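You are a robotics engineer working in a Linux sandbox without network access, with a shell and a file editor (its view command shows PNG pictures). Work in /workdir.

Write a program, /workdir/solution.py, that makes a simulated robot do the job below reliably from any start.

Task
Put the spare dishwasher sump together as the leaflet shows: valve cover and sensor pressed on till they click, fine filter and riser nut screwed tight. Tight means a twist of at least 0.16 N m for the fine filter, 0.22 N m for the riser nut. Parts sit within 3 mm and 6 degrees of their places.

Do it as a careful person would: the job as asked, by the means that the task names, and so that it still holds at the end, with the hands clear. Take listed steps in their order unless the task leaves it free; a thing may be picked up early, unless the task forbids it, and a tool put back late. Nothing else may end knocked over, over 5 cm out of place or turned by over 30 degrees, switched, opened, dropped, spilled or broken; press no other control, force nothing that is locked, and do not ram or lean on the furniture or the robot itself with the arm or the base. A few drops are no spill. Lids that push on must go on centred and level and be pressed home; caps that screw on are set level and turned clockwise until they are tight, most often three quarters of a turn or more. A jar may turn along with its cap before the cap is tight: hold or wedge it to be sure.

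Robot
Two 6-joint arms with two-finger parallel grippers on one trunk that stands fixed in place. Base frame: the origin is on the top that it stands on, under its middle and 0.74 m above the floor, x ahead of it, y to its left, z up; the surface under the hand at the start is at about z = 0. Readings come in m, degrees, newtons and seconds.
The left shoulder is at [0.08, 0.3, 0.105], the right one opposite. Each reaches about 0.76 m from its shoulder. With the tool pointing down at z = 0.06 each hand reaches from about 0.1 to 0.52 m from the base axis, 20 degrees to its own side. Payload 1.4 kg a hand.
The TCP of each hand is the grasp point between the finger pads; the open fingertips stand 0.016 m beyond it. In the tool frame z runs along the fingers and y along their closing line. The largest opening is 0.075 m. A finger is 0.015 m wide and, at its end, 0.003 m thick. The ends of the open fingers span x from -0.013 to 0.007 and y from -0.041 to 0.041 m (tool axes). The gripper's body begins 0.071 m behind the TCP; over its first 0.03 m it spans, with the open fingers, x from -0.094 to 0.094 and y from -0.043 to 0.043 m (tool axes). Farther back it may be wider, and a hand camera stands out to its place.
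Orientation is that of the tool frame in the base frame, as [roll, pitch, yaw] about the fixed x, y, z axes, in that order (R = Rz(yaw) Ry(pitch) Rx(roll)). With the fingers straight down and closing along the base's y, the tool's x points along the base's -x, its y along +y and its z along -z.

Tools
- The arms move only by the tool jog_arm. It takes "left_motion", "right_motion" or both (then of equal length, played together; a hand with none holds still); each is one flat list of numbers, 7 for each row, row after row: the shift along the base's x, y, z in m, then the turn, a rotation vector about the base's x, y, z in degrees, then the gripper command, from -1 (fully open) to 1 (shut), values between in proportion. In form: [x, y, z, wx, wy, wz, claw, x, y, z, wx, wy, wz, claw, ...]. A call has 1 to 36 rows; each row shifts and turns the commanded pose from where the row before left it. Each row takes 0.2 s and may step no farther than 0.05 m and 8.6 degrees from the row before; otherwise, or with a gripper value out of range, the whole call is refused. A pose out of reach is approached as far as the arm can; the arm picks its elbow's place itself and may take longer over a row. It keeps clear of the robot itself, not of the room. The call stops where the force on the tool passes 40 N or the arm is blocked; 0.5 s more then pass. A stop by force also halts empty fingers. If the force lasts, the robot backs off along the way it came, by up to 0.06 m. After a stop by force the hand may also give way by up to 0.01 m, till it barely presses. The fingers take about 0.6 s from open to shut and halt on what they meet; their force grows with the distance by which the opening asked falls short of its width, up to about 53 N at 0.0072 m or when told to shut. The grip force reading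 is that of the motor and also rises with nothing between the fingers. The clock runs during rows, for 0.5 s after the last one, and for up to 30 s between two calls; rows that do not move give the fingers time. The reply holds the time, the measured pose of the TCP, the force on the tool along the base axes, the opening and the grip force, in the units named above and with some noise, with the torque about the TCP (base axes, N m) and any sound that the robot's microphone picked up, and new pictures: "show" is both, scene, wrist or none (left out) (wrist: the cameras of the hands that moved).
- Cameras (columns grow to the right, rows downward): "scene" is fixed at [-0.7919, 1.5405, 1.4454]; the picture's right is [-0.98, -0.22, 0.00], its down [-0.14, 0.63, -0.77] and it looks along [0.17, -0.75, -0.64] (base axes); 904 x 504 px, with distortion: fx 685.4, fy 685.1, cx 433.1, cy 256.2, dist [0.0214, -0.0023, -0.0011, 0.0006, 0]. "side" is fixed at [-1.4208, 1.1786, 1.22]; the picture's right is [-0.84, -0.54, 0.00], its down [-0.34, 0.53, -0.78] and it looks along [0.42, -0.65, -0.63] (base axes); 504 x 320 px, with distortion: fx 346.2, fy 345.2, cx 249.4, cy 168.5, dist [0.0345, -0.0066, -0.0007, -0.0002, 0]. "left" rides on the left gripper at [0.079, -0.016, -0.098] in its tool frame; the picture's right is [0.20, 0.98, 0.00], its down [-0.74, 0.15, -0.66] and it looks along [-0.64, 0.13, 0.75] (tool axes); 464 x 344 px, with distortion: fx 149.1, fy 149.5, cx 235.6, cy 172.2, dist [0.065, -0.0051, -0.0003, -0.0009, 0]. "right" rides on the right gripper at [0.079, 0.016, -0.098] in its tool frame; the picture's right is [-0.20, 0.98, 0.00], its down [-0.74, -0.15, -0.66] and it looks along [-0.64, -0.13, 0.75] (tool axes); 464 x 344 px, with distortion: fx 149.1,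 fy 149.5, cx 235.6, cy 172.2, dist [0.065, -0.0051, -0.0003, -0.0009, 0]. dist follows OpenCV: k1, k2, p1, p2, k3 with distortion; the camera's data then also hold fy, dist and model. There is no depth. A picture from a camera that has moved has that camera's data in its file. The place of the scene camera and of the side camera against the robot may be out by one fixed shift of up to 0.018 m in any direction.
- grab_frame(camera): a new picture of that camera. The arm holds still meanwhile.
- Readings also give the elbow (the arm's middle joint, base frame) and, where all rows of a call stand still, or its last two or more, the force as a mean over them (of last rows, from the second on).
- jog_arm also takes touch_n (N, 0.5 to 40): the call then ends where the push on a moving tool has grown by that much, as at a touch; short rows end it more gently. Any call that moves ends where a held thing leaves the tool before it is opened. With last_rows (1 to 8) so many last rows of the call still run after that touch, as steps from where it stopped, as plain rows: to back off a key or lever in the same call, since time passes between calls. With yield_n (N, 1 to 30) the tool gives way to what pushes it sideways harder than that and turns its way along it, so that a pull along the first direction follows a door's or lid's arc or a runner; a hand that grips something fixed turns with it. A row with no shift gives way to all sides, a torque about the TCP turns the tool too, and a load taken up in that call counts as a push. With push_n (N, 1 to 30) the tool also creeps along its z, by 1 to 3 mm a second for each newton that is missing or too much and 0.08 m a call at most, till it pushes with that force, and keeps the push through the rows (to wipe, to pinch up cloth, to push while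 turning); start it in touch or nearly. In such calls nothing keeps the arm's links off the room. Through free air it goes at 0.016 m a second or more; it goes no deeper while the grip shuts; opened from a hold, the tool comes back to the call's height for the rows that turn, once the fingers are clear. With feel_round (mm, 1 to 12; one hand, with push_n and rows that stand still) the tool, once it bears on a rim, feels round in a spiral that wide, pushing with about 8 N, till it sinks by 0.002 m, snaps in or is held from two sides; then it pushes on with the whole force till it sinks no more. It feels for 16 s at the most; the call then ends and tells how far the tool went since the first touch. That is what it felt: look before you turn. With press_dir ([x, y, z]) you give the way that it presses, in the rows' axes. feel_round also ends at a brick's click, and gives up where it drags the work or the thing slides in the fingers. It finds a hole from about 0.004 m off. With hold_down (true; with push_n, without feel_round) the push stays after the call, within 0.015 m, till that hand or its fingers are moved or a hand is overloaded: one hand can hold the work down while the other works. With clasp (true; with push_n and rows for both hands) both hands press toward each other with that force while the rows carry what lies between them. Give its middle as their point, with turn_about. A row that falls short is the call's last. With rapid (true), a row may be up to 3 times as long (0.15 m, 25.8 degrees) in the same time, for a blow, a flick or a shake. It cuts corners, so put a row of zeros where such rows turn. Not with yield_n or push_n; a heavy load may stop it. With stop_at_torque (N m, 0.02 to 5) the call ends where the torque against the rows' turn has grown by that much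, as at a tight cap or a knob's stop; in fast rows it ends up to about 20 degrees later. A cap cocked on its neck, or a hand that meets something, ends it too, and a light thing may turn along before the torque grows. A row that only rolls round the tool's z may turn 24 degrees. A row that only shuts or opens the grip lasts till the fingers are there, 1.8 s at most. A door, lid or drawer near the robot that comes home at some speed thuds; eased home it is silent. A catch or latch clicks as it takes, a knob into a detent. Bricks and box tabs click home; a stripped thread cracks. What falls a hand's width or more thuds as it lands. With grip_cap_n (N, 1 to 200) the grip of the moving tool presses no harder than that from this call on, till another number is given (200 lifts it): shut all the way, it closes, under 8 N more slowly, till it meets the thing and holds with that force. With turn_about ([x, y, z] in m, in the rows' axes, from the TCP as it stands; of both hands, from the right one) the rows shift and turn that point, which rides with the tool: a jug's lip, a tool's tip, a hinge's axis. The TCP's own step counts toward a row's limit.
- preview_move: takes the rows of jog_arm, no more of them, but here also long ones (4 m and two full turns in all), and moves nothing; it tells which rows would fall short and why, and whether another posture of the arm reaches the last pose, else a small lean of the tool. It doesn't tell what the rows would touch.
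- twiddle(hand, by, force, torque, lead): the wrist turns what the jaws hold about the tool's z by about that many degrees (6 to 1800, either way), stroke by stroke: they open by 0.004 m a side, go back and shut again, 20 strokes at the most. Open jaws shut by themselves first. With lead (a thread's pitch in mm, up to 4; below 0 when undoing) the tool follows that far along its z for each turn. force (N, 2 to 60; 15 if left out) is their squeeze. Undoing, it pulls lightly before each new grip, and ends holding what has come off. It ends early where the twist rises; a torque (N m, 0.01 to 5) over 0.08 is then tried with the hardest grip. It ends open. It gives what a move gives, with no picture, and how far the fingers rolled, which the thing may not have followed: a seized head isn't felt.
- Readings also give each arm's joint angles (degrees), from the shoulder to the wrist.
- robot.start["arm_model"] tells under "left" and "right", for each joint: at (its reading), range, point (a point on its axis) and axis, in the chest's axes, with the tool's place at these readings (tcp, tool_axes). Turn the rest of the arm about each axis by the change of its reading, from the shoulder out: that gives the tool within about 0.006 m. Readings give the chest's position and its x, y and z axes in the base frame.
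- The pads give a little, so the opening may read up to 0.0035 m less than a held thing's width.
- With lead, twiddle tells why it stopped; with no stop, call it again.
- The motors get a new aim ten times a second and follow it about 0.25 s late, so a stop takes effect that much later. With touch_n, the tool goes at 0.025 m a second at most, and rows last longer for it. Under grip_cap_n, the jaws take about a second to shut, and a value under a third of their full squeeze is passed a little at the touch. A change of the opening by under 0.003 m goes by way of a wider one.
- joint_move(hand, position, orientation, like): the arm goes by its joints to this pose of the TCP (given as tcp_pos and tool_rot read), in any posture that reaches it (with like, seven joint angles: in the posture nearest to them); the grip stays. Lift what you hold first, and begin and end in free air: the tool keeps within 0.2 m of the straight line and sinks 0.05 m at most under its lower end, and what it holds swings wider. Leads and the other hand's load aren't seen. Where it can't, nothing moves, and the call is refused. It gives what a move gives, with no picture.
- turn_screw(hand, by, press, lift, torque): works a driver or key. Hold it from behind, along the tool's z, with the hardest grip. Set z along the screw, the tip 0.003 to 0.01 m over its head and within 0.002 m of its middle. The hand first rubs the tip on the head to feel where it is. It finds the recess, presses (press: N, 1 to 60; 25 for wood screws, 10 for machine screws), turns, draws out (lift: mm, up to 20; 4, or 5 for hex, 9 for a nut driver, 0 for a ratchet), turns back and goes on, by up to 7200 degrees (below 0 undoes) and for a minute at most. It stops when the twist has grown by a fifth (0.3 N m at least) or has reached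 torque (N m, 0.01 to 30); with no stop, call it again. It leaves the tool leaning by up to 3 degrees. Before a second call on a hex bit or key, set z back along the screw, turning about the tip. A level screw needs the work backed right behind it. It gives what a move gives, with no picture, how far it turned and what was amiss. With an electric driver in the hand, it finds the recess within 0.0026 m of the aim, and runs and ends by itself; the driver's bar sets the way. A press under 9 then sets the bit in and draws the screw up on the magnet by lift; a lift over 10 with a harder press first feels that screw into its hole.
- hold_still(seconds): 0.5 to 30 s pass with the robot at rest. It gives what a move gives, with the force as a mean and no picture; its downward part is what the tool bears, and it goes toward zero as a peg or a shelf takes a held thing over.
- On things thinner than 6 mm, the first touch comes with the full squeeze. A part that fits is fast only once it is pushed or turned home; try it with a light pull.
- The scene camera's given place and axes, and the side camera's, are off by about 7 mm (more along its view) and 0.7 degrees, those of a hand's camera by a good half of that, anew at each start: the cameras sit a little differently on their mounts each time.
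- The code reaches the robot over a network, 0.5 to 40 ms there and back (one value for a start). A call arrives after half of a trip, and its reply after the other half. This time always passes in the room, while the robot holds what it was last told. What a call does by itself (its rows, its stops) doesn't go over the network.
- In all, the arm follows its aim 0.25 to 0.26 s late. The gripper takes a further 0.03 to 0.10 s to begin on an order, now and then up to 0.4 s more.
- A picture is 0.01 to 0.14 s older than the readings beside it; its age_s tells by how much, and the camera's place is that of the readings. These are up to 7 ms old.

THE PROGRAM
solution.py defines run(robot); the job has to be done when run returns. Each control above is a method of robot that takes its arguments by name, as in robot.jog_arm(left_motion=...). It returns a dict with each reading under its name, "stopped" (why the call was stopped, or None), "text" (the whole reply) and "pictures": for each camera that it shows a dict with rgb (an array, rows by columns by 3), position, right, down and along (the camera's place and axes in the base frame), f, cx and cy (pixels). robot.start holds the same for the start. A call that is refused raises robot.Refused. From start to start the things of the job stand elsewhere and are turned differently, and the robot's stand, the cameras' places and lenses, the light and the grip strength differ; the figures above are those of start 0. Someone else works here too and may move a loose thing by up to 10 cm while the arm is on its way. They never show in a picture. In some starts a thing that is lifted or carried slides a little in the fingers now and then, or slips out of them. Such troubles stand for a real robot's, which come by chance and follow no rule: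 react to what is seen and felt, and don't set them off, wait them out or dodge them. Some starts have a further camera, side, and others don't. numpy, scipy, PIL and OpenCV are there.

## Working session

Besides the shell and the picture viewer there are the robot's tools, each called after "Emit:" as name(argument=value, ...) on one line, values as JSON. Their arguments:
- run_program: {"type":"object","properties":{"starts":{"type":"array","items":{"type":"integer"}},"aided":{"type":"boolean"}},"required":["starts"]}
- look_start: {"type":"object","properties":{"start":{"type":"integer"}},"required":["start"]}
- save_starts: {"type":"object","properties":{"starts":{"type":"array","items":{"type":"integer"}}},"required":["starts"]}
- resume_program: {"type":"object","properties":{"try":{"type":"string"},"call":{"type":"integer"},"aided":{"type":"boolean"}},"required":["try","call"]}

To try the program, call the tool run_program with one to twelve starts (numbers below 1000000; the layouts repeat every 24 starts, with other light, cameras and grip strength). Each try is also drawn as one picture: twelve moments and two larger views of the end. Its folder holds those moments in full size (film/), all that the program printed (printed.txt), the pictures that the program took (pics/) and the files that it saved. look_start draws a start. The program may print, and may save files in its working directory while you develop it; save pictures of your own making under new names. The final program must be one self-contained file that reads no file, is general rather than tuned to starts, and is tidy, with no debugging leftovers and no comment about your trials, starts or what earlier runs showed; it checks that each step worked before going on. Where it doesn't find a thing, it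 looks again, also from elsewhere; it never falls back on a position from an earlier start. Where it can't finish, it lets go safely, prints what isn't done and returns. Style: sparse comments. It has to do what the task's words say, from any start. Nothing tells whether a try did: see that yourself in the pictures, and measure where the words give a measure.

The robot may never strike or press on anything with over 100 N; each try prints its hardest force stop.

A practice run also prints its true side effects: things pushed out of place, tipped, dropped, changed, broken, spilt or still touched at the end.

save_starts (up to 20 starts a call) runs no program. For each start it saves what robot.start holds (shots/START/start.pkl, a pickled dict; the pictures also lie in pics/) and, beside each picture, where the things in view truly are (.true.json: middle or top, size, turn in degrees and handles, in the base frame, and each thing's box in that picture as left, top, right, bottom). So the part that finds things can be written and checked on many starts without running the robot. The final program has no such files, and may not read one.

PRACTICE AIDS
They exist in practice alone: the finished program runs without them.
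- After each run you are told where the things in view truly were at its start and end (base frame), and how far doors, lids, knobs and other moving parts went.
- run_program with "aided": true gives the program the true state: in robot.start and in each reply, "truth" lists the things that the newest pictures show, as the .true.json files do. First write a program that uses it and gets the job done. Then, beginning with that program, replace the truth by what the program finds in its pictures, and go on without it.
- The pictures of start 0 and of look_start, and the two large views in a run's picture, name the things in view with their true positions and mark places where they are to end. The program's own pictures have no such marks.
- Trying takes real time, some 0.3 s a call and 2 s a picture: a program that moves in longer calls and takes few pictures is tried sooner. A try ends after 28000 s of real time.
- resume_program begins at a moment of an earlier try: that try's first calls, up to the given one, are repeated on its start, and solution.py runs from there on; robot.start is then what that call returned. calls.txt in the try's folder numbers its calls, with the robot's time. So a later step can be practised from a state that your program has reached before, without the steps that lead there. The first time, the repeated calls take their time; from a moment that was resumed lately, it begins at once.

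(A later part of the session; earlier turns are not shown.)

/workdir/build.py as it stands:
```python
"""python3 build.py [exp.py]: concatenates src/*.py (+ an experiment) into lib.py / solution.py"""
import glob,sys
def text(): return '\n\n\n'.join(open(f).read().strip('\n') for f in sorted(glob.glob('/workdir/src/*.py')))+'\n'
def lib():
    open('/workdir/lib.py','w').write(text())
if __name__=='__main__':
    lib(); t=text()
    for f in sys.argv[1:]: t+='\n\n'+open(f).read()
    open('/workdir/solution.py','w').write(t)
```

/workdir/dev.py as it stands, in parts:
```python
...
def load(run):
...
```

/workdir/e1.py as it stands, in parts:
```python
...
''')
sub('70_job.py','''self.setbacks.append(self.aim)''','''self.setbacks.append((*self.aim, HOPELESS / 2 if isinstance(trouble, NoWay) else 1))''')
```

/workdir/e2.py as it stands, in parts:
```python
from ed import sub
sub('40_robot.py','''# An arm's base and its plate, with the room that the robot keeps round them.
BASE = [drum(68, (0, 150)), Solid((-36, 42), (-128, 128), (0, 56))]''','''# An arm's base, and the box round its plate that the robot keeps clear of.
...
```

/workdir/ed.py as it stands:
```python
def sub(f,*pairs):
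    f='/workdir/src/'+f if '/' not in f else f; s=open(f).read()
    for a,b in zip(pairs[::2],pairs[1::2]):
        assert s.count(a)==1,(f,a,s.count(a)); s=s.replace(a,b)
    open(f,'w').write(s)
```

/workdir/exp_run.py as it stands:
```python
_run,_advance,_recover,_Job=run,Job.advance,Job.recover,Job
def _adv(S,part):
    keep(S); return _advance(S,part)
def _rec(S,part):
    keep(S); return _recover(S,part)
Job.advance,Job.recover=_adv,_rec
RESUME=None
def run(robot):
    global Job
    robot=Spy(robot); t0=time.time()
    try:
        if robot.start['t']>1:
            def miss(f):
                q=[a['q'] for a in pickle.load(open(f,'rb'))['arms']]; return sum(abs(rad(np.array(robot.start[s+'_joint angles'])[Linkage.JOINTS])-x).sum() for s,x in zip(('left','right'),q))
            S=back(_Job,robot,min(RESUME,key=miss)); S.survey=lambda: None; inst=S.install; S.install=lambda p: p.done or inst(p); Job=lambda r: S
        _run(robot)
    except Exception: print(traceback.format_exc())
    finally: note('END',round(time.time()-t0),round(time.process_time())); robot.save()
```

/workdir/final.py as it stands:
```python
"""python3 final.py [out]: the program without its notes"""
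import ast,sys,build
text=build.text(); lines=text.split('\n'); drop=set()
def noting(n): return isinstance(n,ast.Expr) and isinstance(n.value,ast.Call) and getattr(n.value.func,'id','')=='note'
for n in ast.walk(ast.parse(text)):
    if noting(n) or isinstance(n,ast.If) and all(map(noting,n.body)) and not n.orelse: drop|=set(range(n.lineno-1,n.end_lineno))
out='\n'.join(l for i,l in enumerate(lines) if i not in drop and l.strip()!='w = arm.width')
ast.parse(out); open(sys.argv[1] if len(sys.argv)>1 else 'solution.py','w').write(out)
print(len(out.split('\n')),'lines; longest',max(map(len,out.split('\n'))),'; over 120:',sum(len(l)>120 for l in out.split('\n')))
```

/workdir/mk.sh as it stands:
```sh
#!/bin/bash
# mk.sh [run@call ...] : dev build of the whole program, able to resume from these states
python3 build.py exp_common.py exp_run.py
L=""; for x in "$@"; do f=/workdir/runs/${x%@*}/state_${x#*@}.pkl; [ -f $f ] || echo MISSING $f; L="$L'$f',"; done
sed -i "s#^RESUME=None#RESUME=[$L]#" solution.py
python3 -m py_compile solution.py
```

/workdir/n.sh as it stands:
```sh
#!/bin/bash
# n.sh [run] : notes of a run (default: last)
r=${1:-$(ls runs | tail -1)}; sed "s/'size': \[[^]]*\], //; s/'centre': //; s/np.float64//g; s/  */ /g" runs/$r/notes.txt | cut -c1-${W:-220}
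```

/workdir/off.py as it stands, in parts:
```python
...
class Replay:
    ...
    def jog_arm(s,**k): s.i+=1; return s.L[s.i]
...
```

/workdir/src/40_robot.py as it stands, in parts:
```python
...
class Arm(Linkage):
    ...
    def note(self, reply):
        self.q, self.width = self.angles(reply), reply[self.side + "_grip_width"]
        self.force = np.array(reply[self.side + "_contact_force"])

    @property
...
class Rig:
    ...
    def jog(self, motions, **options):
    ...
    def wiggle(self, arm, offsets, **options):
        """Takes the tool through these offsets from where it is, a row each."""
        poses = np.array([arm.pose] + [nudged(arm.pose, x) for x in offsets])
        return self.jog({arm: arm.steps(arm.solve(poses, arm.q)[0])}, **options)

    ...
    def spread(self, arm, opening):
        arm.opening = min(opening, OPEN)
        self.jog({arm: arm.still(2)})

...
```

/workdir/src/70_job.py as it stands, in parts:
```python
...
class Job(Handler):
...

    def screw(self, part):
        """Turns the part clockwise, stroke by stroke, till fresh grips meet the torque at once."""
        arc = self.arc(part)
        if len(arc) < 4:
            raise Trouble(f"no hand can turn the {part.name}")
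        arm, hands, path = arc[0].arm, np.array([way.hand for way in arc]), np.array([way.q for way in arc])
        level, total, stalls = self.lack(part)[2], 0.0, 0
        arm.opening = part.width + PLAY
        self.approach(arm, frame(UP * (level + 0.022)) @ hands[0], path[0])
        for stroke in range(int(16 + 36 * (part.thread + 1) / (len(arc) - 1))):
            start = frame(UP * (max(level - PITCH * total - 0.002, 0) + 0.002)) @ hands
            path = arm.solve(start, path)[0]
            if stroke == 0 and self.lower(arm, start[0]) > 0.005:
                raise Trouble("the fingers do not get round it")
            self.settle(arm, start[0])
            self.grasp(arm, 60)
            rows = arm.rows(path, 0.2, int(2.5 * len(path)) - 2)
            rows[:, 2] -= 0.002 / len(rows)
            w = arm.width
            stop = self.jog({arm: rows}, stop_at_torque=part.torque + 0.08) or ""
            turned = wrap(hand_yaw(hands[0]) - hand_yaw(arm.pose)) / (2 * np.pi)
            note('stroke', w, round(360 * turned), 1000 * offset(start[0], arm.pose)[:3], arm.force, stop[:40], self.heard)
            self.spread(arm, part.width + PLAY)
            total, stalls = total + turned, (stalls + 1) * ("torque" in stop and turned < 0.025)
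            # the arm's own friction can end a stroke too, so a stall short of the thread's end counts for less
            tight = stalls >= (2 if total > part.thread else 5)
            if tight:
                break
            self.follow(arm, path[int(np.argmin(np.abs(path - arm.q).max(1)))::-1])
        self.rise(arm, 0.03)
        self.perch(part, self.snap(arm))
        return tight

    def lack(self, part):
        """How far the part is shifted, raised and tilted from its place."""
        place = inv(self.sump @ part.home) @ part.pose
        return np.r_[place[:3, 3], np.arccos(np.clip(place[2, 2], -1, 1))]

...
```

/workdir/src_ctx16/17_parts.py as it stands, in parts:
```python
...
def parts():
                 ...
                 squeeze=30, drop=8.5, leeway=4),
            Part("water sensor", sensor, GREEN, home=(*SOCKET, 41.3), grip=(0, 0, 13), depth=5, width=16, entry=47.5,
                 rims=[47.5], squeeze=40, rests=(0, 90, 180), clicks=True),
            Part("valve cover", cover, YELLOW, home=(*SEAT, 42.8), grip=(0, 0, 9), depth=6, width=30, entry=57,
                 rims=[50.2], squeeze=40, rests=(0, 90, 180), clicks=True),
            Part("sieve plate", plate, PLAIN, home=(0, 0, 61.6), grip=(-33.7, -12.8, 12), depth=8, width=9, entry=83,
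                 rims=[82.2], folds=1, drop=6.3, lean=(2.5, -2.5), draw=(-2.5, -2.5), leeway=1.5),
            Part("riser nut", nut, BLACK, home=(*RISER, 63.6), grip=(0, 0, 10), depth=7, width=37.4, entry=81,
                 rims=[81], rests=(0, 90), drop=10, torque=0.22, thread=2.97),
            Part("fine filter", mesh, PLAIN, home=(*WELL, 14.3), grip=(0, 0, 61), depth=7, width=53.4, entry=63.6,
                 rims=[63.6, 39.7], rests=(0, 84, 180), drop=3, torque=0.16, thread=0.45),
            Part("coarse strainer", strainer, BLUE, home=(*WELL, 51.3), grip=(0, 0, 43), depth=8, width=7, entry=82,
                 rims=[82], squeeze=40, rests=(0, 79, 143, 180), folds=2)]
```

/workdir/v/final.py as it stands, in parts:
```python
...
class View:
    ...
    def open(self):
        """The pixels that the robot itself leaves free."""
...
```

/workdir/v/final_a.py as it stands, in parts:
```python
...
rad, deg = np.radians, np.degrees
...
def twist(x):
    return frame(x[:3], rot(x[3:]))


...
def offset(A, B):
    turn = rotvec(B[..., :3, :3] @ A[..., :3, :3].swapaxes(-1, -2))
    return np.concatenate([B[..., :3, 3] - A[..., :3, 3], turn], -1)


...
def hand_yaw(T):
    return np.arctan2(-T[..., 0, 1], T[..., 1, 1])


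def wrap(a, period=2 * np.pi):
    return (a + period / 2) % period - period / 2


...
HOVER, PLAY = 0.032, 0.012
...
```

```bash
cd /workdir && cat runs/045_start309/pics/442_left.json | head -c 600; echo; awk 'NR>=325{printf "%s:%.1f ", $1,$2-p} {p=$2}' runs/045_start309/calls.txt; echo; ls runs/045_start309/pics | grep png | tail -32 | tr '\n' ' '; echo; W=150 ./n.sh 042_start236 | tail -42 | head -24; ls runs/042_start236/ | tr '\n' ' '
```

```text
{"position": [0.2956, 0.0897, 0.2187], "right": [-0.983, 0.1825, -0.0202], "down": [0.127, 0.7554, 0.6429], "along": [0.1326, 0.6294, -0.7657], "f": 149.1, "cx": 235.6, "cy": 172.2, "fy": 149.5, "dist": [0.065, -0.0051, -0.0003, -0.0009, 0], "model": "radial", "age_s": 0.113}
325:1.1 326:4.4 327:0.7 328:0.7 329:1.6 330:1.8 331:1.1 332:0.9 333:0.7 334:1.6 335:1.3 336:1.1 337:0.7 338:0.7 339:1.6 340:1.1 341:1.1 342:0.9 343:0.8 344:3.9 345:4.6 346:0.7 347:0.9 348:0.7 349:0.8 350:0.7 351:0.7 352:1.1 353:0.7 354:1.7 355:1.5 356:0.7 357:5.8 358:0.8 359:1.5 360:1.0 361:0.9 362:1.5 363:3.9 364:2.9 365:0.8 366:3.0 367:3.8 368:0.7 369:2.8 370:0.7 371:3.9 372:4.6 373:0.7 374:12.6 375:0.7 376:1.0 377:0.7 378:1.1 379:0.7 380:1.1 381:1.5 382:0.7 383:4.6 384:0.7 385:0.8 386:0.7 387:0.7 388:1.1 389:1.0 390:0.7 391:0.7 392:0.7 393:1.2 394:0.9 395:0.7 396:0.7 397:0.8 398:1.2 399:0.9 400:0.7 401:1.2 402:1.5 403:0.7 404:0.7 405:1.6 406:7.0 407:1.5 408:4.3 409:0.7 410:1.1 411:3.5 412:0.9 413:2.1 414:1.7 415:1.1 416:1.1 417:0.7 418:1.6 419:1.8 420:1.1 421:0.9 422:0.7 423:5.2 424:0.8 425:1.5 426:0.7 427:0.8 428:1.0 429:0.7 430:0.8 431:1.5 432:1.6 433:0.7 434:3.7 435:0.7 436:0.8 437:0.7 438:0.7 439:1.2 440:0.9 441:0.8 442:1.1 443:1.0 444:0.7 445:4.4 
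203_left.png 206_left.png 217_left.png 219_left.png 226_left.png 231_left.png 233_left.png 248_left.png 252_right.png 262_right.png 264_right.png 272_left.png 281_left.png 284_left.png 294_left.png 382_left.png 386_right.png 396_right.png 398_right.png 405_left.png 409_right.png 411_right.png 414_left.png 416_left.png 424_left.png 426_left.png 442_left.png 465_left.png 467_left.png 477_left.png 479_left.png 488_left.png 
358 inhand 0.94 [ 1.7 -0.9 -1. 17.2 12. -0.2] 0.0528 (array([6.7, 3.3, 0.7]), 0)
360 setdown [ 0.2 0.5 -0.4 -3. -0.1 -1.7] fine filter {[0.126, -0.036, 0.034], 'tilt': 1}
362 KEEP
365 hover fine filter 0.93 [-0.8 -0.1 -0.1 0.6 -1.1 -0. ]
369 down [ 0.4 -0.8 -0.7 -0.3 -0.6 -3. ]
373 grip 0.0525 59.1 [-0.4 0.2 0.6 3.2 0.3 2.4]
375 inhand 0.94 [ -2.3 -0.6 -0.2 9.8 -16.4 0.4] 0.0525 (array([4.6, 4.2, 0.2]), 1)
377 inhand 0.82 [ 0.4 1.1 0.2 -16.8 7.6 -0.3] 0.0525 (array([3.8, 3.9, 0.1]), 1)
377 sump 0.97 [0.2 0.1 0.2 0.5 1. 1.6]
382 peck [ 0.3 -0.2 4.3 3.1 2. 1.7] [ 2. -0.1 0.5]
385 peck [-0.5 -0. 2.9 1.5 2.7 -0. ] [-0.4 -1.2 0.3]
388 in [-0.1 0.3 -0.6 -1.5 1.1 0.2] [-1.8 -1.3 0.9]
391 sump 0.95 [ 0.2 0.4 -0. 0.5 1.1 1.5]
391 place fine filter 0.83 [-0.5 0.3 3. 7.1 2. 0. ] {[0.297, 0.206, 0.051], 'tilt': 0} 0.94
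391 KEEP
397 stroke 0.0525 0 [ 0.3 0.6 -0.2] [ 0.3 -0.3 0.7] stopped in row 3 (left hand): the torque 
401 stroke 0.0525 119 [ 0.7 0.1 -1.6] [ 1.1 -0.5 1.4] 
406 stroke 0.0525 49 [-0.2 0. -0.3] [ 0.6 -0.7 0.4] stopped in row 15 (left hand): the torqu 
411 stroke 0.0522 1 [-0.3 -1. -0.4] [0.7 1. 1.3] stopped in row 3 (left hand): the torque 
416 stroke 0.0522 1 [-0. 0.4 0.6] [ 1.2 -0.1 1.3] stopped in row 3 (left hand): the torque 
419 sump 0.92 [-0.6 -0.5 0.2 0.6 0.6 -0.9]
419 place fine filter 0.78 [-0.5 -0.2 1.5 10.1 6.2 -0. ] {[0.297, 0.206, 0.048], 'tilt': 0} 0.79
419 KEEP
422 hover coarse strainer 0.79 [-0.3 1.8 0. -0.2 0.4 13.3]
base.txt calls.pkl calls.txt film film.png log.pkl notes.txt pics printed.txt solution.py state_100.pkl state_132.pkl state_149.pkl state_158.pkl state_179.pkl state_207.pkl state_213.pkl state_240.pkl state_265.pkl state_344.pkl state_362.pkl state_391.pkl state_419.pkl state_441.pkl state_467.pkl state_48.pkl state_71.pkl state_78.pkl 
```

```bash
cd /workdir; cat > exp_tight.py <<'E'
import numpy as np
from scipy.spatial.transform import Rotation
def run(robot):
    def R(r): return Rotation.from_euler('xyz',r['left_tool_rot'],degrees=True)
    r=robot.start; R0=R(r); z=R0.as_matrix()[:,2]; w=r['left_grip_width']; op=1-2*w/0.075
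    def show(tag,r):
        T={t['name']:t for t in r.get('truth',[])}; f=T.get('fine filter',{}); s=T.get('spare sump unit',{})
        a=np.degrees((R(r)*R0.inv()).as_rotvec())@z
        print(tag,'a %.1f'%a,'tq %.2f'%(np.array(r['left_wrist_torque'])@z),'F',r['left_contact_force'],'w',r['left_grip_width'],f.get('centre'),f.get('turn'),f.get('tilt'),s.get('turn'),r.get('heard'),r['stopped'])
        return np.array(r['left_wrist_torque'])@z,a
    r=robot.jog_arm(left_motion=[0,0,0,0,0,0,op]*3,show='wrist'); show('open',r)
    print([t for t in r.get('truth',[]) if t['name']=='fine filter'])
    r=robot.jog_arm(left_motion=[0,0,0,0,0,0,1]*4,grip_cap_n=60,show='wrist'); t0,_=show('shut',r)
    for k in range(1,30):
        r=robot.jog_arm(left_motion=[0,0,0,*(2*z),1]+[0,0,0,0,0,0,1]*3,show='wrist'); t,a=show(2*k,r)
        if abs(t-t0)>0.9: break
E
cp exp_tight.py solution.py
```

```text
(no output)
```

Emit:
resume_program(try="045_start309", call=420, aided=true)

```text
start 309: the program ran to its end; ended at 728 s after 11 calls; force stops 0; side effects: smp filter is still touched; picture: runs/046_start309/film.png
truly, at the start (base frame, m): spare sump unit middle [0.329, 0.127, 0.041], turned -89.0 degrees; riser seal middle [0.244, 0.355, 0.016], turned -89.0 degrees; sieve plate middle [0.425, 0.41, 0.024], turned -19.0 degrees; coarse strainer middle [0.141, -0.018, 0.025], turned 111.0 degrees; water sensor middle [0.477, -0.095, 0.01], turned -6.0 degrees; fine filter middle [0.297, -0.252, 0.034], turned 5.0 degrees; riser nut middle [0.411, -0.182, 0.013], turned 32.0 degrees; red tea towel middle [0.386, -0.359, 0.021], its own corners [[0.26, -0.363, 0.001], [0.351, -0.409, 0.001], [0.525, -0.308, 0.001], [0.416, -0.405, 0.023]],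 19% lying open; blue parts tray middle [0.322, 0.356, 0.008], turned -89.0 degrees; beige parts tray middle [0.337, -0.115, 0.007], turned -90.0 degrees; sump leaflet middle [0.621, 0.12, 0.133], turned -90.0 degrees; green glass cloth middle [0.339, 0.612, 0.022], its own corners [[0.393, 0.663, 0.007], [0.354, 0.565, 0.001], [0.402, 0.582, 0.032], [0.273, 0.737, 0.001]], 25% lying open; beige narrow tray middle [0.346, -0.22, -0.305], turned -90.0 degrees; spray disc middle [0.276, -0.22, -0.302], turned -90.0 degrees
truly, at the end (base frame, m): spare sump unit middle [0.33, 0.127, 0.041], turned -90.0 degrees; sieve plate middle [0.311, 0.127, 0.072], turned -90.0 degrees; coarse strainer middle [0.141, -0.018, 0.025], turned 111.0 degrees; fine filter middle [0.312, 0.169, 0.048], turned 145.0 degrees; riser nut middle [0.332, 0.079, 0.073], turned -119.0 degrees; blue parts tray middle [0.322, 0.356, 0.008], turned -89.0 degrees; red tea towel middle [0.386, -0.359, 0.021], its own corners [[0.26, -0.363, 0.001], [0.351, -0.409, 0.001], [0.525, -0.308, 0.001], [0.416, -0.405, 0.023]], 19% lying open; beige parts tray middle [0.337, -0.115, 0.007], turned -90.0 degrees; sump leaflet middle [0.621, 0.12, 0.133], turned -90.0 degrees; spare spray arm middle [0.216, 0.12, -0.286], turned -90.0 degrees; green glass cloth middle [0.339, 0.612, 0.022], its own corners [[0.393, 0.663, 0.007], [0.354, 0.565, 0.001], [0.402, 0.582, 0.032], [0.273, 0.737, 0.001]], 25% lying open
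open a 0.0 tq 0.04 F [0.8, -0.1, 0.0] w 0.0653 [0.311, 0.169, 0.049] None 0 None None None
[{'name': 'fine filter', 'centre': [0.311, 0.169, 0.049], 'size': [0.059, 0.059, 0.068], 'yaw': 156.0, 'tilt': 0, 'foot_top_z': [0.015, 0.083]}]
shut a 0.1 tq -0.03 F [-1.1, -0.1, 0.1] w 0.0524 [0.311, 0.169, 0.049] None 0 None None None
2 a 0.8 tq -0.24 F [-1.1, -1.5, -0.5] w 0.0524 [0.311, 0.169, 0.049] None 0 None None None
4 a 2.3 tq -0.27 F [-1.1, -0.6, 0.3] w 0.0524 [0.311, 0.169, 0.048] None 0 None None None
6 a 4.5 tq -0.28 F [-1.0, -0.1, -0.3] w 0.0524 [0.311, 0.169, 0.048] None 0 None None None
8 a 6.2 tq -0.28 F [-1.0, -1.3, -0.1] w 0.0524 [0.311, 0.169, 0.048] None 0 None None None
10 a 8.4 tq -0.26 F [-1.9, 0.0, 0.2] w 0.0524 [0.311, 0.169, 0.048] None 0 None None None
12 a 10.3 tq -0.34 F [-3.0, 0.1, -0.1] w 0.0524 [0.311, 0.169, 0.048] None 0 None None None
14 a 11.2 tq -0.64 F [-3.1, -0.2, 0.4] w 0.0524 [0.311, 0.169, 0.048] None 0 None None None
16 a 11.8 tq -0.66 F [-2.8, 0.6, 0.7] w 0.0524 [0.312, 0.169, 0.048] None 0 None None None
18 a 12.2 tq -0.93 F [-3.5, 0.3, -0.2] w 0.0524 [0.312, 0.169, 0.048] None 0 None None None
```

```bash
cd /workdir && python3 final.py >/dev/null; grep -al "crack" runs/0*/notes.txt; cat > t123.py <<'E'
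import pickle,glob,sys,numpy as np
from scipy.spatial.transform import Rotation
for d in sorted(glob.glob('runs/04[124]_*'))[:int(sys.argv[1])]:
    L=pickle.load(open(d+'/log.pkl','rb')); C=pickle.load(open(d+'/calls.pkl','rb'))
    idx=[i for i,c in enumerate(C) if c and 'stop_at_torque' in c[1]]
    if not idx: continue
    cut=[k for k in range(1,len(idx)) if C[idx[k]][1]['stop_at_torque']!=C[idx[k-1]][1]['stop_at_torque']][0]
    for name,ii in (('riser nut',idx[:cut]),('fine filter',idx[cut:])):
        side='left' if 'left_motion' in C[ii[0]][1] else 'right'
        R=lambda r:Rotation.from_euler('xyz',r[side+'_tool_rot'],degrees=True)
        tq=lambda r:np.array(r[side+'_wrist_torque'])@R(r).as_matrix()[:,2]
        def tr(rng):
            for j in rng:
                for t in L[j].get('truth',[]) if L[j].get('pictures') else []:
                    if t['name']==name: return t.get('yaw'),t['centre'][2]
            return None,None
        a,b=tr(range(ii[0],0,-1)),tr(range(ii[-1],len(L)))
        s=' '.join('%.0f(%.2f>%.2f)'%(np.degrees((R(L[i])*R(L[i-1]).inv()).magnitude()),tq(L[i-1]),tq(L[i])) for i in ii[-5:])
        print(d[-3:],name[:4],s,'true',None if None in (a[0],b[0]) else (a[0]-b[0])%360,a[1],b[1])
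E
python3 t123.py 30; grep -a -h "torque" runs/042_start236/notes.txt | head -1;  python3 -c "
import pickle
L=pickle.load(open('runs/042_start236/log.pkl','rb'))
print(L[406]['stopped']); print(L[411]['text'])"
```

```text
208 rise 4(0.01>0.06) 120(-0.01>0.01) 12(-0.06>0.22) 1(0.05>0.14) 0(0.11>0.02) true 10.0 0.082 0.073
208 fine 9(0.01>0.01) 119(0.02>-0.04) 46(-0.02>0.10) 1(0.01>0.15) 1(0.02>0.13) true 177.0 0.051 0.048
209 rise 120(-0.02>-0.05) 119(0.03>-0.02) 12(0.04>0.02) 1(0.01>0.03) 1(0.03>0.01) true 8.0 0.082 0.073
209 fine 119(0.06>-0.02) 55(-0.02>0.14) 1(-0.03>0.14) 1(0.13>0.14) true 175.0 0.051 0.048
210 rise 119(-0.01>-0.06) 119(0.03>-0.05) 16(-0.03>0.09) 1(-0.05>-0.01) 1(-0.08>0.10) true 10.0 0.082 0.073
210 fine 120(-0.01>-0.03) 46(0.04>0.13) 5(0.03>0.18) 1(0.07>0.15) true 173.0 0.051 0.048
211 rise 119(0.02>-0.04) 119(0.01>-0.06) 10(-0.02>0.07) 1(0.00>-0.04) 1(0.01>0.04) true 9.0 0.082 0.073
211 fine 118(0.02>-0.05) 43(0.06>0.12) 9(0.02>0.15) 2(-0.00>0.11) 1(0.09>0.19) true 174.0 0.051 0.048
212 rise 120(0.01>-0.01) 120(-0.00>-0.04) 11(-0.06>0.04) 0(0.00>0.01) 1(0.02>0.02) true 10.0 0.082 0.073
212 fine 119(0.01>-0.04) 35(-0.04>-0.00) 18(0.02>0.15) 8(-0.09>0.05) 0(-0.05>0.01) true 180.0 0.051 0.048
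213 rise 120(0.03>-0.05) 120(-0.04>-0.05) 17(0.02>0.04) 1(0.00>0.08) 1(-0.08>-0.02) true 10.0 0.082 0.073
213 fine 119(-0.01>-0.05) 54(0.06>0.14) 1(0.05>0.15) 2(0.07>0.11) true 175.0 0.051 0.048
214 rise 119(0.01>-0.03) 119(-0.06>-0.04) 119(0.04>-0.13) 6(-0.07>0.03) 1(-0.04>0.16) true 10.0 0.082 0.073
214 fine 4(0.06>0.02) 119(0.00>-0.00) 49(-0.05>0.11) 1(0.03>0.17) 1(0.10>0.16) true 174.0 0.051 0.048
215 rise 120(-0.08>-0.10) 120(0.05>-0.00) 13(0.06>0.01) 2(0.03>0.04) 1(0.06>0.03) true 9.0 0.082 0.073
215 fine 119(0.00>-0.05) 61(-0.04>-0.03) 1(-0.07>-0.07) 1(-0.00>-0.06) true 180.0 0.051 0.048
226 rise 118(0.00>-0.04) 120(0.01>-0.09) 120(-0.02>-0.12) 5(0.06>-0.01) 1(-0.02>0.05) true 9.0 0.082 0.073
226 fine 120(0.02>-0.03) 52(-0.02>0.16) 1(0.06>0.13) 0(0.13>0.15) true 174.0 0.051 0.048
216 rise 119(0.06>-0.08) 119(0.04>-0.04) 16(-0.02>-0.02) 1(0.05>0.20) 1(0.03>0.05) true 10.0 0.082 0.073
216 fine 120(-0.01>-0.06) 54(0.00>0.15) 0(0.17>0.16) 1(0.18>0.09) true 176.0 0.051 0.048
217 rise 119(-0.02>-0.04) 120(0.02>-0.01) 14(-0.02>-0.03) 1(0.01>0.07) 0(0.00>0.04) true 8.0 0.082 0.073
217 fine 119(-0.02>-0.05) 53(0.03>0.13) 2(0.02>0.19) 1(0.05>0.21) true 175.0 0.051 0.048
218 rise 119(0.03>-0.01) 4(-0.01>0.00) 11(0.00>0.06) 1(-0.11>-0.03) 0(0.04>0.05) true 10.0 0.082 0.073
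218 fine 120(-0.01>-0.02) 60(0.00>0.09) 1(-0.04>0.08) 1(-0.00>0.11) true 180.0 0.051 0.048
219 rise 119(0.03>-0.07) 119(0.03>-0.04) 16(-0.02>0.12) 0(0.02>-0.03) 1(-0.07>0.11) true 9.0 0.082 0.073
219 fine 119(0.01>-0.03) 51(0.01>0.10) 5(0.05>0.11) 1(-0.02>0.19) true 176.0 0.051 0.048
220 rise 120(0.02>-0.05) 120(0.02>-0.05) 68(-0.03>0.07) 1(-0.06>0.06) 2(-0.12>0.14) true 9.0 0.082 0.073
220 fine 119(-0.01>-0.07) 48(0.07>0.10) 14(-0.17>0.04) 0(0.00>0.00) 0(0.05>-0.02) true 181.0 0.051 0.048
221 rise 119(-0.02>-0.05) 119(-0.00>-0.01) 15(0.01>0.07) 2(-0.07>0.02) 0(0.01>0.04) true 9.0 0.082 0.073
221 fine 119(0.02>-0.02) 53(0.01>0.05) 8(-0.03>0.09) 0(-0.03>0.17) true 179.0 0.051 0.048
222 rise 120(-0.03>0.03) 120(0.02>-0.05) 119(0.05>-0.02) 7(0.03>-0.02) 5(0.04>0.07) true 7.0 0.082 0.073
222 fine 119(0.00>-0.06) 55(0.01>0.09) 3(-0.02>0.18) 1(-0.10>0.05) true 177.0 0.051 0.048
223 rise 119(-0.02>-0.02) 119(0.01>0.01) 16(0.02>-0.00) 1(0.06>0.03) 1(0.08>0.08) true 9.0 0.082 0.073
223 fine 120(-0.01>-0.07) 60(-0.03>0.16) 1(0.12>0.11) 1(0.10>0.07) true 181.0 0.051 0.048
225 rise 119(0.03>-0.06) 120(0.00>-0.08) 10(-0.01>0.05) 1(0.04>0.01) 1(0.02>0.06) true 8.0 0.082 0.073
225 fine 119(-0.05>-0.05) 61(0.00>-0.01) 0(0.01>-0.04) 0(-0.06>-0.03) true 179.0 0.051 0.048
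230 rise 119(-0.01>-0.04) 119(0.05>0.02) 14(-0.00>0.18) 2(-0.06>-0.02) 1(0.00>0.08) true 11.0 0.082 0.073
230 fine 0(-0.02>0.02) 38(-0.02>0.06) 13(-0.03>0.16) 2(0.00>0.21) 4(0.07>0.15) true 178.0 0.051 0.048
236 rise 120(-0.02>-0.08) 119(-0.00>-0.04) 16(0.03>0.08) 1(0.01>0.02) 1(-0.08>0.07) true 9.0 0.082 0.073
236 fine 0(0.02>0.00) 119(0.03>-0.08) 49(0.02>0.12) 1(0.00>0.13) 2(0.06>0.20) true 172.0 0.051 0.048
241 rise 120(-0.02>-0.07) 119(0.02>-0.05) 13(0.03>0.15) 2(0.08>0.08) 1(0.05>0.10) true 11.0 0.082 0.073
241 fine 120(0.04>-0.04) 54(-0.02>0.18) 1(-0.05>0.18) 1(0.10>0.17) true 176.0 0.051 0.048
244 rise 120(-0.04>-0.03) 119(0.01>-0.08) 11(0.01>-0.01) 2(-0.01>0.11) 1(0.06>0.06) true 9.0 0.082 0.073
244 fine 119(-0.03>-0.04) 49(0.05>0.14) 2(0.07>0.16) 2(-0.04>0.20) true 173.0 0.051 0.048
249 rise 2(-0.03>-0.02) 119(-0.04>-0.06) 10(-0.01>0.05) 1(0.01>-0.01) 1(-0.03>0.03) true 9.0 0.082 0.073
249 fine 119(-0.01>-0.05) 57(-0.04>0.09) 2(0.04>0.08) 1(0.07>0.19) true 179.0 0.051 0.048
253 rise 120(0.00>-0.01) 120(0.02>-0.05) 12(0.04>0.01) 2(0.03>0.03) 1(0.02>0.09) true 9.0 0.082 0.073
253 fine 119(0.02>-0.10) 56(0.03>0.16) 1(0.02>0.13) 2(0.13>0.13) true 177.0 0.051 0.048
254 rise 120(0.03>-0.06) 119(0.03>-0.05) 17(-0.05>0.04) 1(-0.01>-0.02) 0(0.02>-0.01) true 9.0 0.082 0.073
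254 fine 120(-0.03>-0.04) 44(0.02>0.07) 9(-0.01>0.15) 1(-0.01>0.15) 2(-0.10>0.17) true 176.0 0.051 0.048
256 rise 120(0.03>-0.02) 120(0.04>-0.03) 11(-0.00>0.13) 3(-0.09>0.15) 1(0.08>0.04) true 10.0 0.082 0.073
256 fine 119(-0.04>-0.06) 53(0.05>0.06) 1(0.00>0.10) 1(-0.01>0.13) true 174.0 0.051 0.048
260 rise 119(-0.02>-0.07) 120(0.02>-0.03) 120(0.02>-0.04) 6(0.07>0.00) 8(0.03>-0.03) true 8.0 0.082 0.073
260 fine 119(0.02>-0.03) 54(0.03>0.17) 1(0.05>0.10) 2(-0.02>0.19) true 176.0 0.051 0.048
280 rise 120(-0.01>-0.06) 119(-0.02>-0.03) 15(0.03>0.01) 1(0.04>0.05) 1(0.11>0.05) true 9.0 0.082 0.073
280 fine 119(0.03>-0.02) 54(0.00>0.10) 0(-0.05>0.13) 3(-0.06>0.22) true 177.0 0.051 0.048
332 stroke 0.0364 16 [ 0.5  0.4 -0.4] [0.7 0.2 0.3] stopped in row 7 (left hand): the torque 
stopped in row 15 (left hand): the torque grew by the amount asked; the commanded pose is now the measured one
t: 728.7
left_tcp_pos: [0.2959, 0.2041, 0.0869]
left_tool_rot: [-178.8, 1.4, -95.7]
left_contact_force: [0.7, 1.0, 1.3]
left_wrist_torque: [0.01, -0.05, -0.13]
left_grip_width: 0.0522
left_grip_force: 59.2
left_joint angles: [13.3, -6.0, 0.0, 118.7, 66.3, 91.5, 97.5]
left_elbow: [0.053, 0.3022, 0.3679]
right_tcp_pos: [0.2187, -0.383, 0.2069]
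right_tool_rot: [178.0, 24.3, 147.7]
right_contact_force: [-0.8, -0.2, 0.2]
right_wrist_torque: [-0.01, 0.0, 0.01]
right_grip_width: 0.0616
right_grip_force: 0.3
right_joint angles: [-28.9, -29.0, 0.0, 107.4, 77.2, 89.4, 3.0]
right_elbow: [-0.0351, -0.2479, 0.3359]
left joints allow a turn about the tool's z of: [230.0, -10.0]
chest position: [-0.0001, 0.0001, 0.1051]
chest axes: [[1.0, 0.0, 0.0], [0.0, 1.0, 0.0], [0.0, 0.0, 1.0]]
stopped in row 3 (left hand): the torque grew by the amount asked; the commanded pose is now the measured one
```

```bash
cd /workdir && cat > e3.py <<'E'
from ed import sub
sub('40_robot.py','''        self.force = np.array(reply[self.side + "_contact_force"])
''','''        self.force, self.torque = (np.array(reply[self.side + key]) for key in ("_contact_force", "_wrist_torque"))
''')
sub('70_job.py','''    def screw(self, part):
        """Turns the part clockwise, stroke by stroke, till fresh grips meet the torque at once."""
''','''    def snug(self, arm, part):
        """Turns on by small steps; tells whether the twist rises far past tight, or stays past it all the way."""
        twists = []
        for _ in range(20):
            self.wiggle(arm, [(0, 0, 0, 0, 0, -0.021)])
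            twists.append(arm.torque[2])
            note('snug', twists[-1], deg(hand_yaw(arm.pose)), self.heard)
            if twists[-1] > part.torque + 0.29:
                return True
        return min(twists[3:]) > part.torque + 0.05

    def screw(self, part):
        """Turns the part clockwise, stroke by stroke; where a stroke stalls, a fresh grip feels the twist."""
''','''        level, total, stalls = self.lack(part)[2], 0.0, 0
''','''        level, total, stalled, tight = self.lack(part)[2], 0.0, False, False
''','''            rows = arm.rows(path, 0.2, int(2.5 * len(path)) - 2)
            rows[:, 2] -= 0.002 / len(rows)
            w = arm.width
            stop = self.jog({arm: rows}, stop_at_torque=part.torque + 0.08) or ""
            turned = wrap(hand_yaw(hands[0]) - hand_yaw(arm.pose)) / (2 * np.pi)
            note('stroke', w, round(360 * turned), 1000 * offset(start[0], arm.pose)[:3], arm.force, stop[:40], self.heard)
            self.spread(arm, part.width + PLAY)
            total, stalls = total + turned, (stalls + 1) * ("torque" in stop and turned < 0.025)
            # the arm's own friction can end a stroke too, so a stall short of the thread's end counts for less
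            tight = stalls >= (2 if total > part.thread else 5)
            if tight:
''','''            if stalled:
                stalled, tight = False, self.snug(arm, part)
            else:
                rows = arm.rows(path, 0.2, int(2.5 * len(path)) - 2)
                rows[:, 2] -= 0.002 / len(rows)
                stalled = bool(self.jog({arm: rows}, stop_at_torque=part.torque + 0.08))
            total += wrap(hand_yaw(hands[0]) - hand_yaw(arm.pose)) / (2 * np.pi)
            note('stroke', arm.width, round(360 * total), 1000 * offset(start[0], arm.pose)[:3], arm.force, stalled, self.reply['stopped'], self.heard)
            self.spread(arm, part.width + PLAY)
            if tight:
''')
sub('17_parts.py','torque=0.22, thread=2.97','torque=0.22, thread=3','torque=0.16, thread=0.45','torque=0.16, thread=0.5')
E
python3 e3.py; grep -n "thread" src/*.py; sed -n '/def snug/,/def lack/p' src/70_job.py; grep -n "'STOP'" src/*.py exp_common.py | cut -c1-200
```

```text
src/17_parts.py:23:                 folds=24, drop=0, lean=(0, 0), draw=(0, 0), clicks=False, torque=0, thread=0, leeway=2.8):
src/17_parts.py:29:        self.squeeze, self.clicks, self.torque, self.thread = squeeze, clicks, torque, thread
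src/17_parts.py:92:                 rims=[81], rests=(0, 90), drop=10, torque=0.22, thread=3),
src/17_parts.py:94:                 rims=[63.6, 39.7], rests=(0, 84, 180), drop=3, torque=0.16, thread=0.5),
src/70_job.py:120:        for stroke in range(int(16 + 36 * (part.thread + 1) / (len(arc) - 1))):
    def snug(self, arm, part):
        """Turns on by small steps; tells whether the twist rises far past tight, or stays past it all the way."""
        twists = []
        for _ in range(20):
            self.wiggle(arm, [(0, 0, 0, 0, 0, -0.021)])
            twists.append(arm.torque[2])
            note('snug', twists[-1], deg(hand_yaw(arm.pose)), self.heard)
            if twists[-1] > part.torque + 0.29:
                return True
        return min(twists[3:]) > part.torque + 0.05

    def screw(self, part):
        """Turns the part clockwise, stroke by stroke; where a stroke stalls, a fresh grip feels the twist."""
        arc = self.arc(part)
        if len(arc) < 4:
            raise Trouble(f"no hand can turn the {part.name}")
        arm, hands, path = arc[0].arm, np.array([way.hand for way in arc]), np.array([way.q for way in arc])
        level, total, stalled, tight = self.lack(part)[2], 0.0, False, False
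        arm.opening = part.width + PLAY
        self.approach(arm, frame(UP * (level + 0.022)) @ hands[0], path[0])
        for stroke in range(int(16 + 36 * (part.thread + 1) / (len(arc) - 1))):
            start = frame(UP * (max(level - PITCH * total - 0.002, 0) + 0.002)) @ hands
            path = arm.solve(start, path)[0]
            if stroke == 0 and self.lower(arm, start[0]) > 0.005:
                raise Trouble("the fingers do not get round it")
            self.settle(arm, start[0])
            self.grasp(arm, 60)
            if stalled:
                stalled, tight = False, self.snug(arm, part)
            else:
                rows = arm.rows(path, 0.2, int(2.5 * len(path)) - 2)
                rows[:, 2] -= 0.002 / len(rows)
                stalled = bool(self.jog({arm: rows}, stop_at_torque=part.torque + 0.08))
            total += wrap(hand_yaw(hands[0]) - hand_yaw(arm.pose)) / (2 * np.pi)
            note('stroke', arm.width, round(360 * total), 1000 * offset(start[0], arm.pose)[:3], arm.force, stalled, self.reply['stopped'], self.heard)
            self.spread(arm, part.width + PLAY)
            if tight:
                break
            self.follow(arm, path[int(np.argmin(np.abs(path - arm.q).max(1)))::-1])
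        self.rise(arm, 0.03)
        self.perch(part, self.snap(arm))
        return tight

    def lack(self, part):
src/40_robot.py:93:            if self.reply["stopped"] and not options: note('STOP', self.reply["stopped"])
exp_common.py:11:            r=getattr(s._r,name)(**k); s.log.append(r); s.calls.append((name,k)); [note('STOP',l) for l in r['text'].split('\n') if 'leant' in l]; return r
```

```bash
cd /workdir && python3 - <<'E'
import pickle,glob,re,collections
c=collections.Counter()
for d in sorted(glob.glob('runs/044*'))[:4]+['runs/034_start149']:
    for r in pickle.load(open(d+'/log.pkl','rb')):
        if r.get('stopped'): c[re.sub(r'[\d.]+','#',r['stopped'])[:140]]+=1
for k,v in c.items(): print(v,k)
E
./mk.sh
```

```text
25 stopped in row # (left hand): the torque grew by the amount asked; the commanded pose is now the measured one
6 stopped in row # (left hand): the force on the tool changed by as much as was asked; the commanded pose now lies on the row's line, as far a
2 stopped in row # (right hand): the force on the tool changed by as much as was asked; the commanded pose now lies on the row's line, as far 
2 stopped in row # (left hand): the force on the tool passed its limit at # N (the readings are from after the stop); the commanded pose is no
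```

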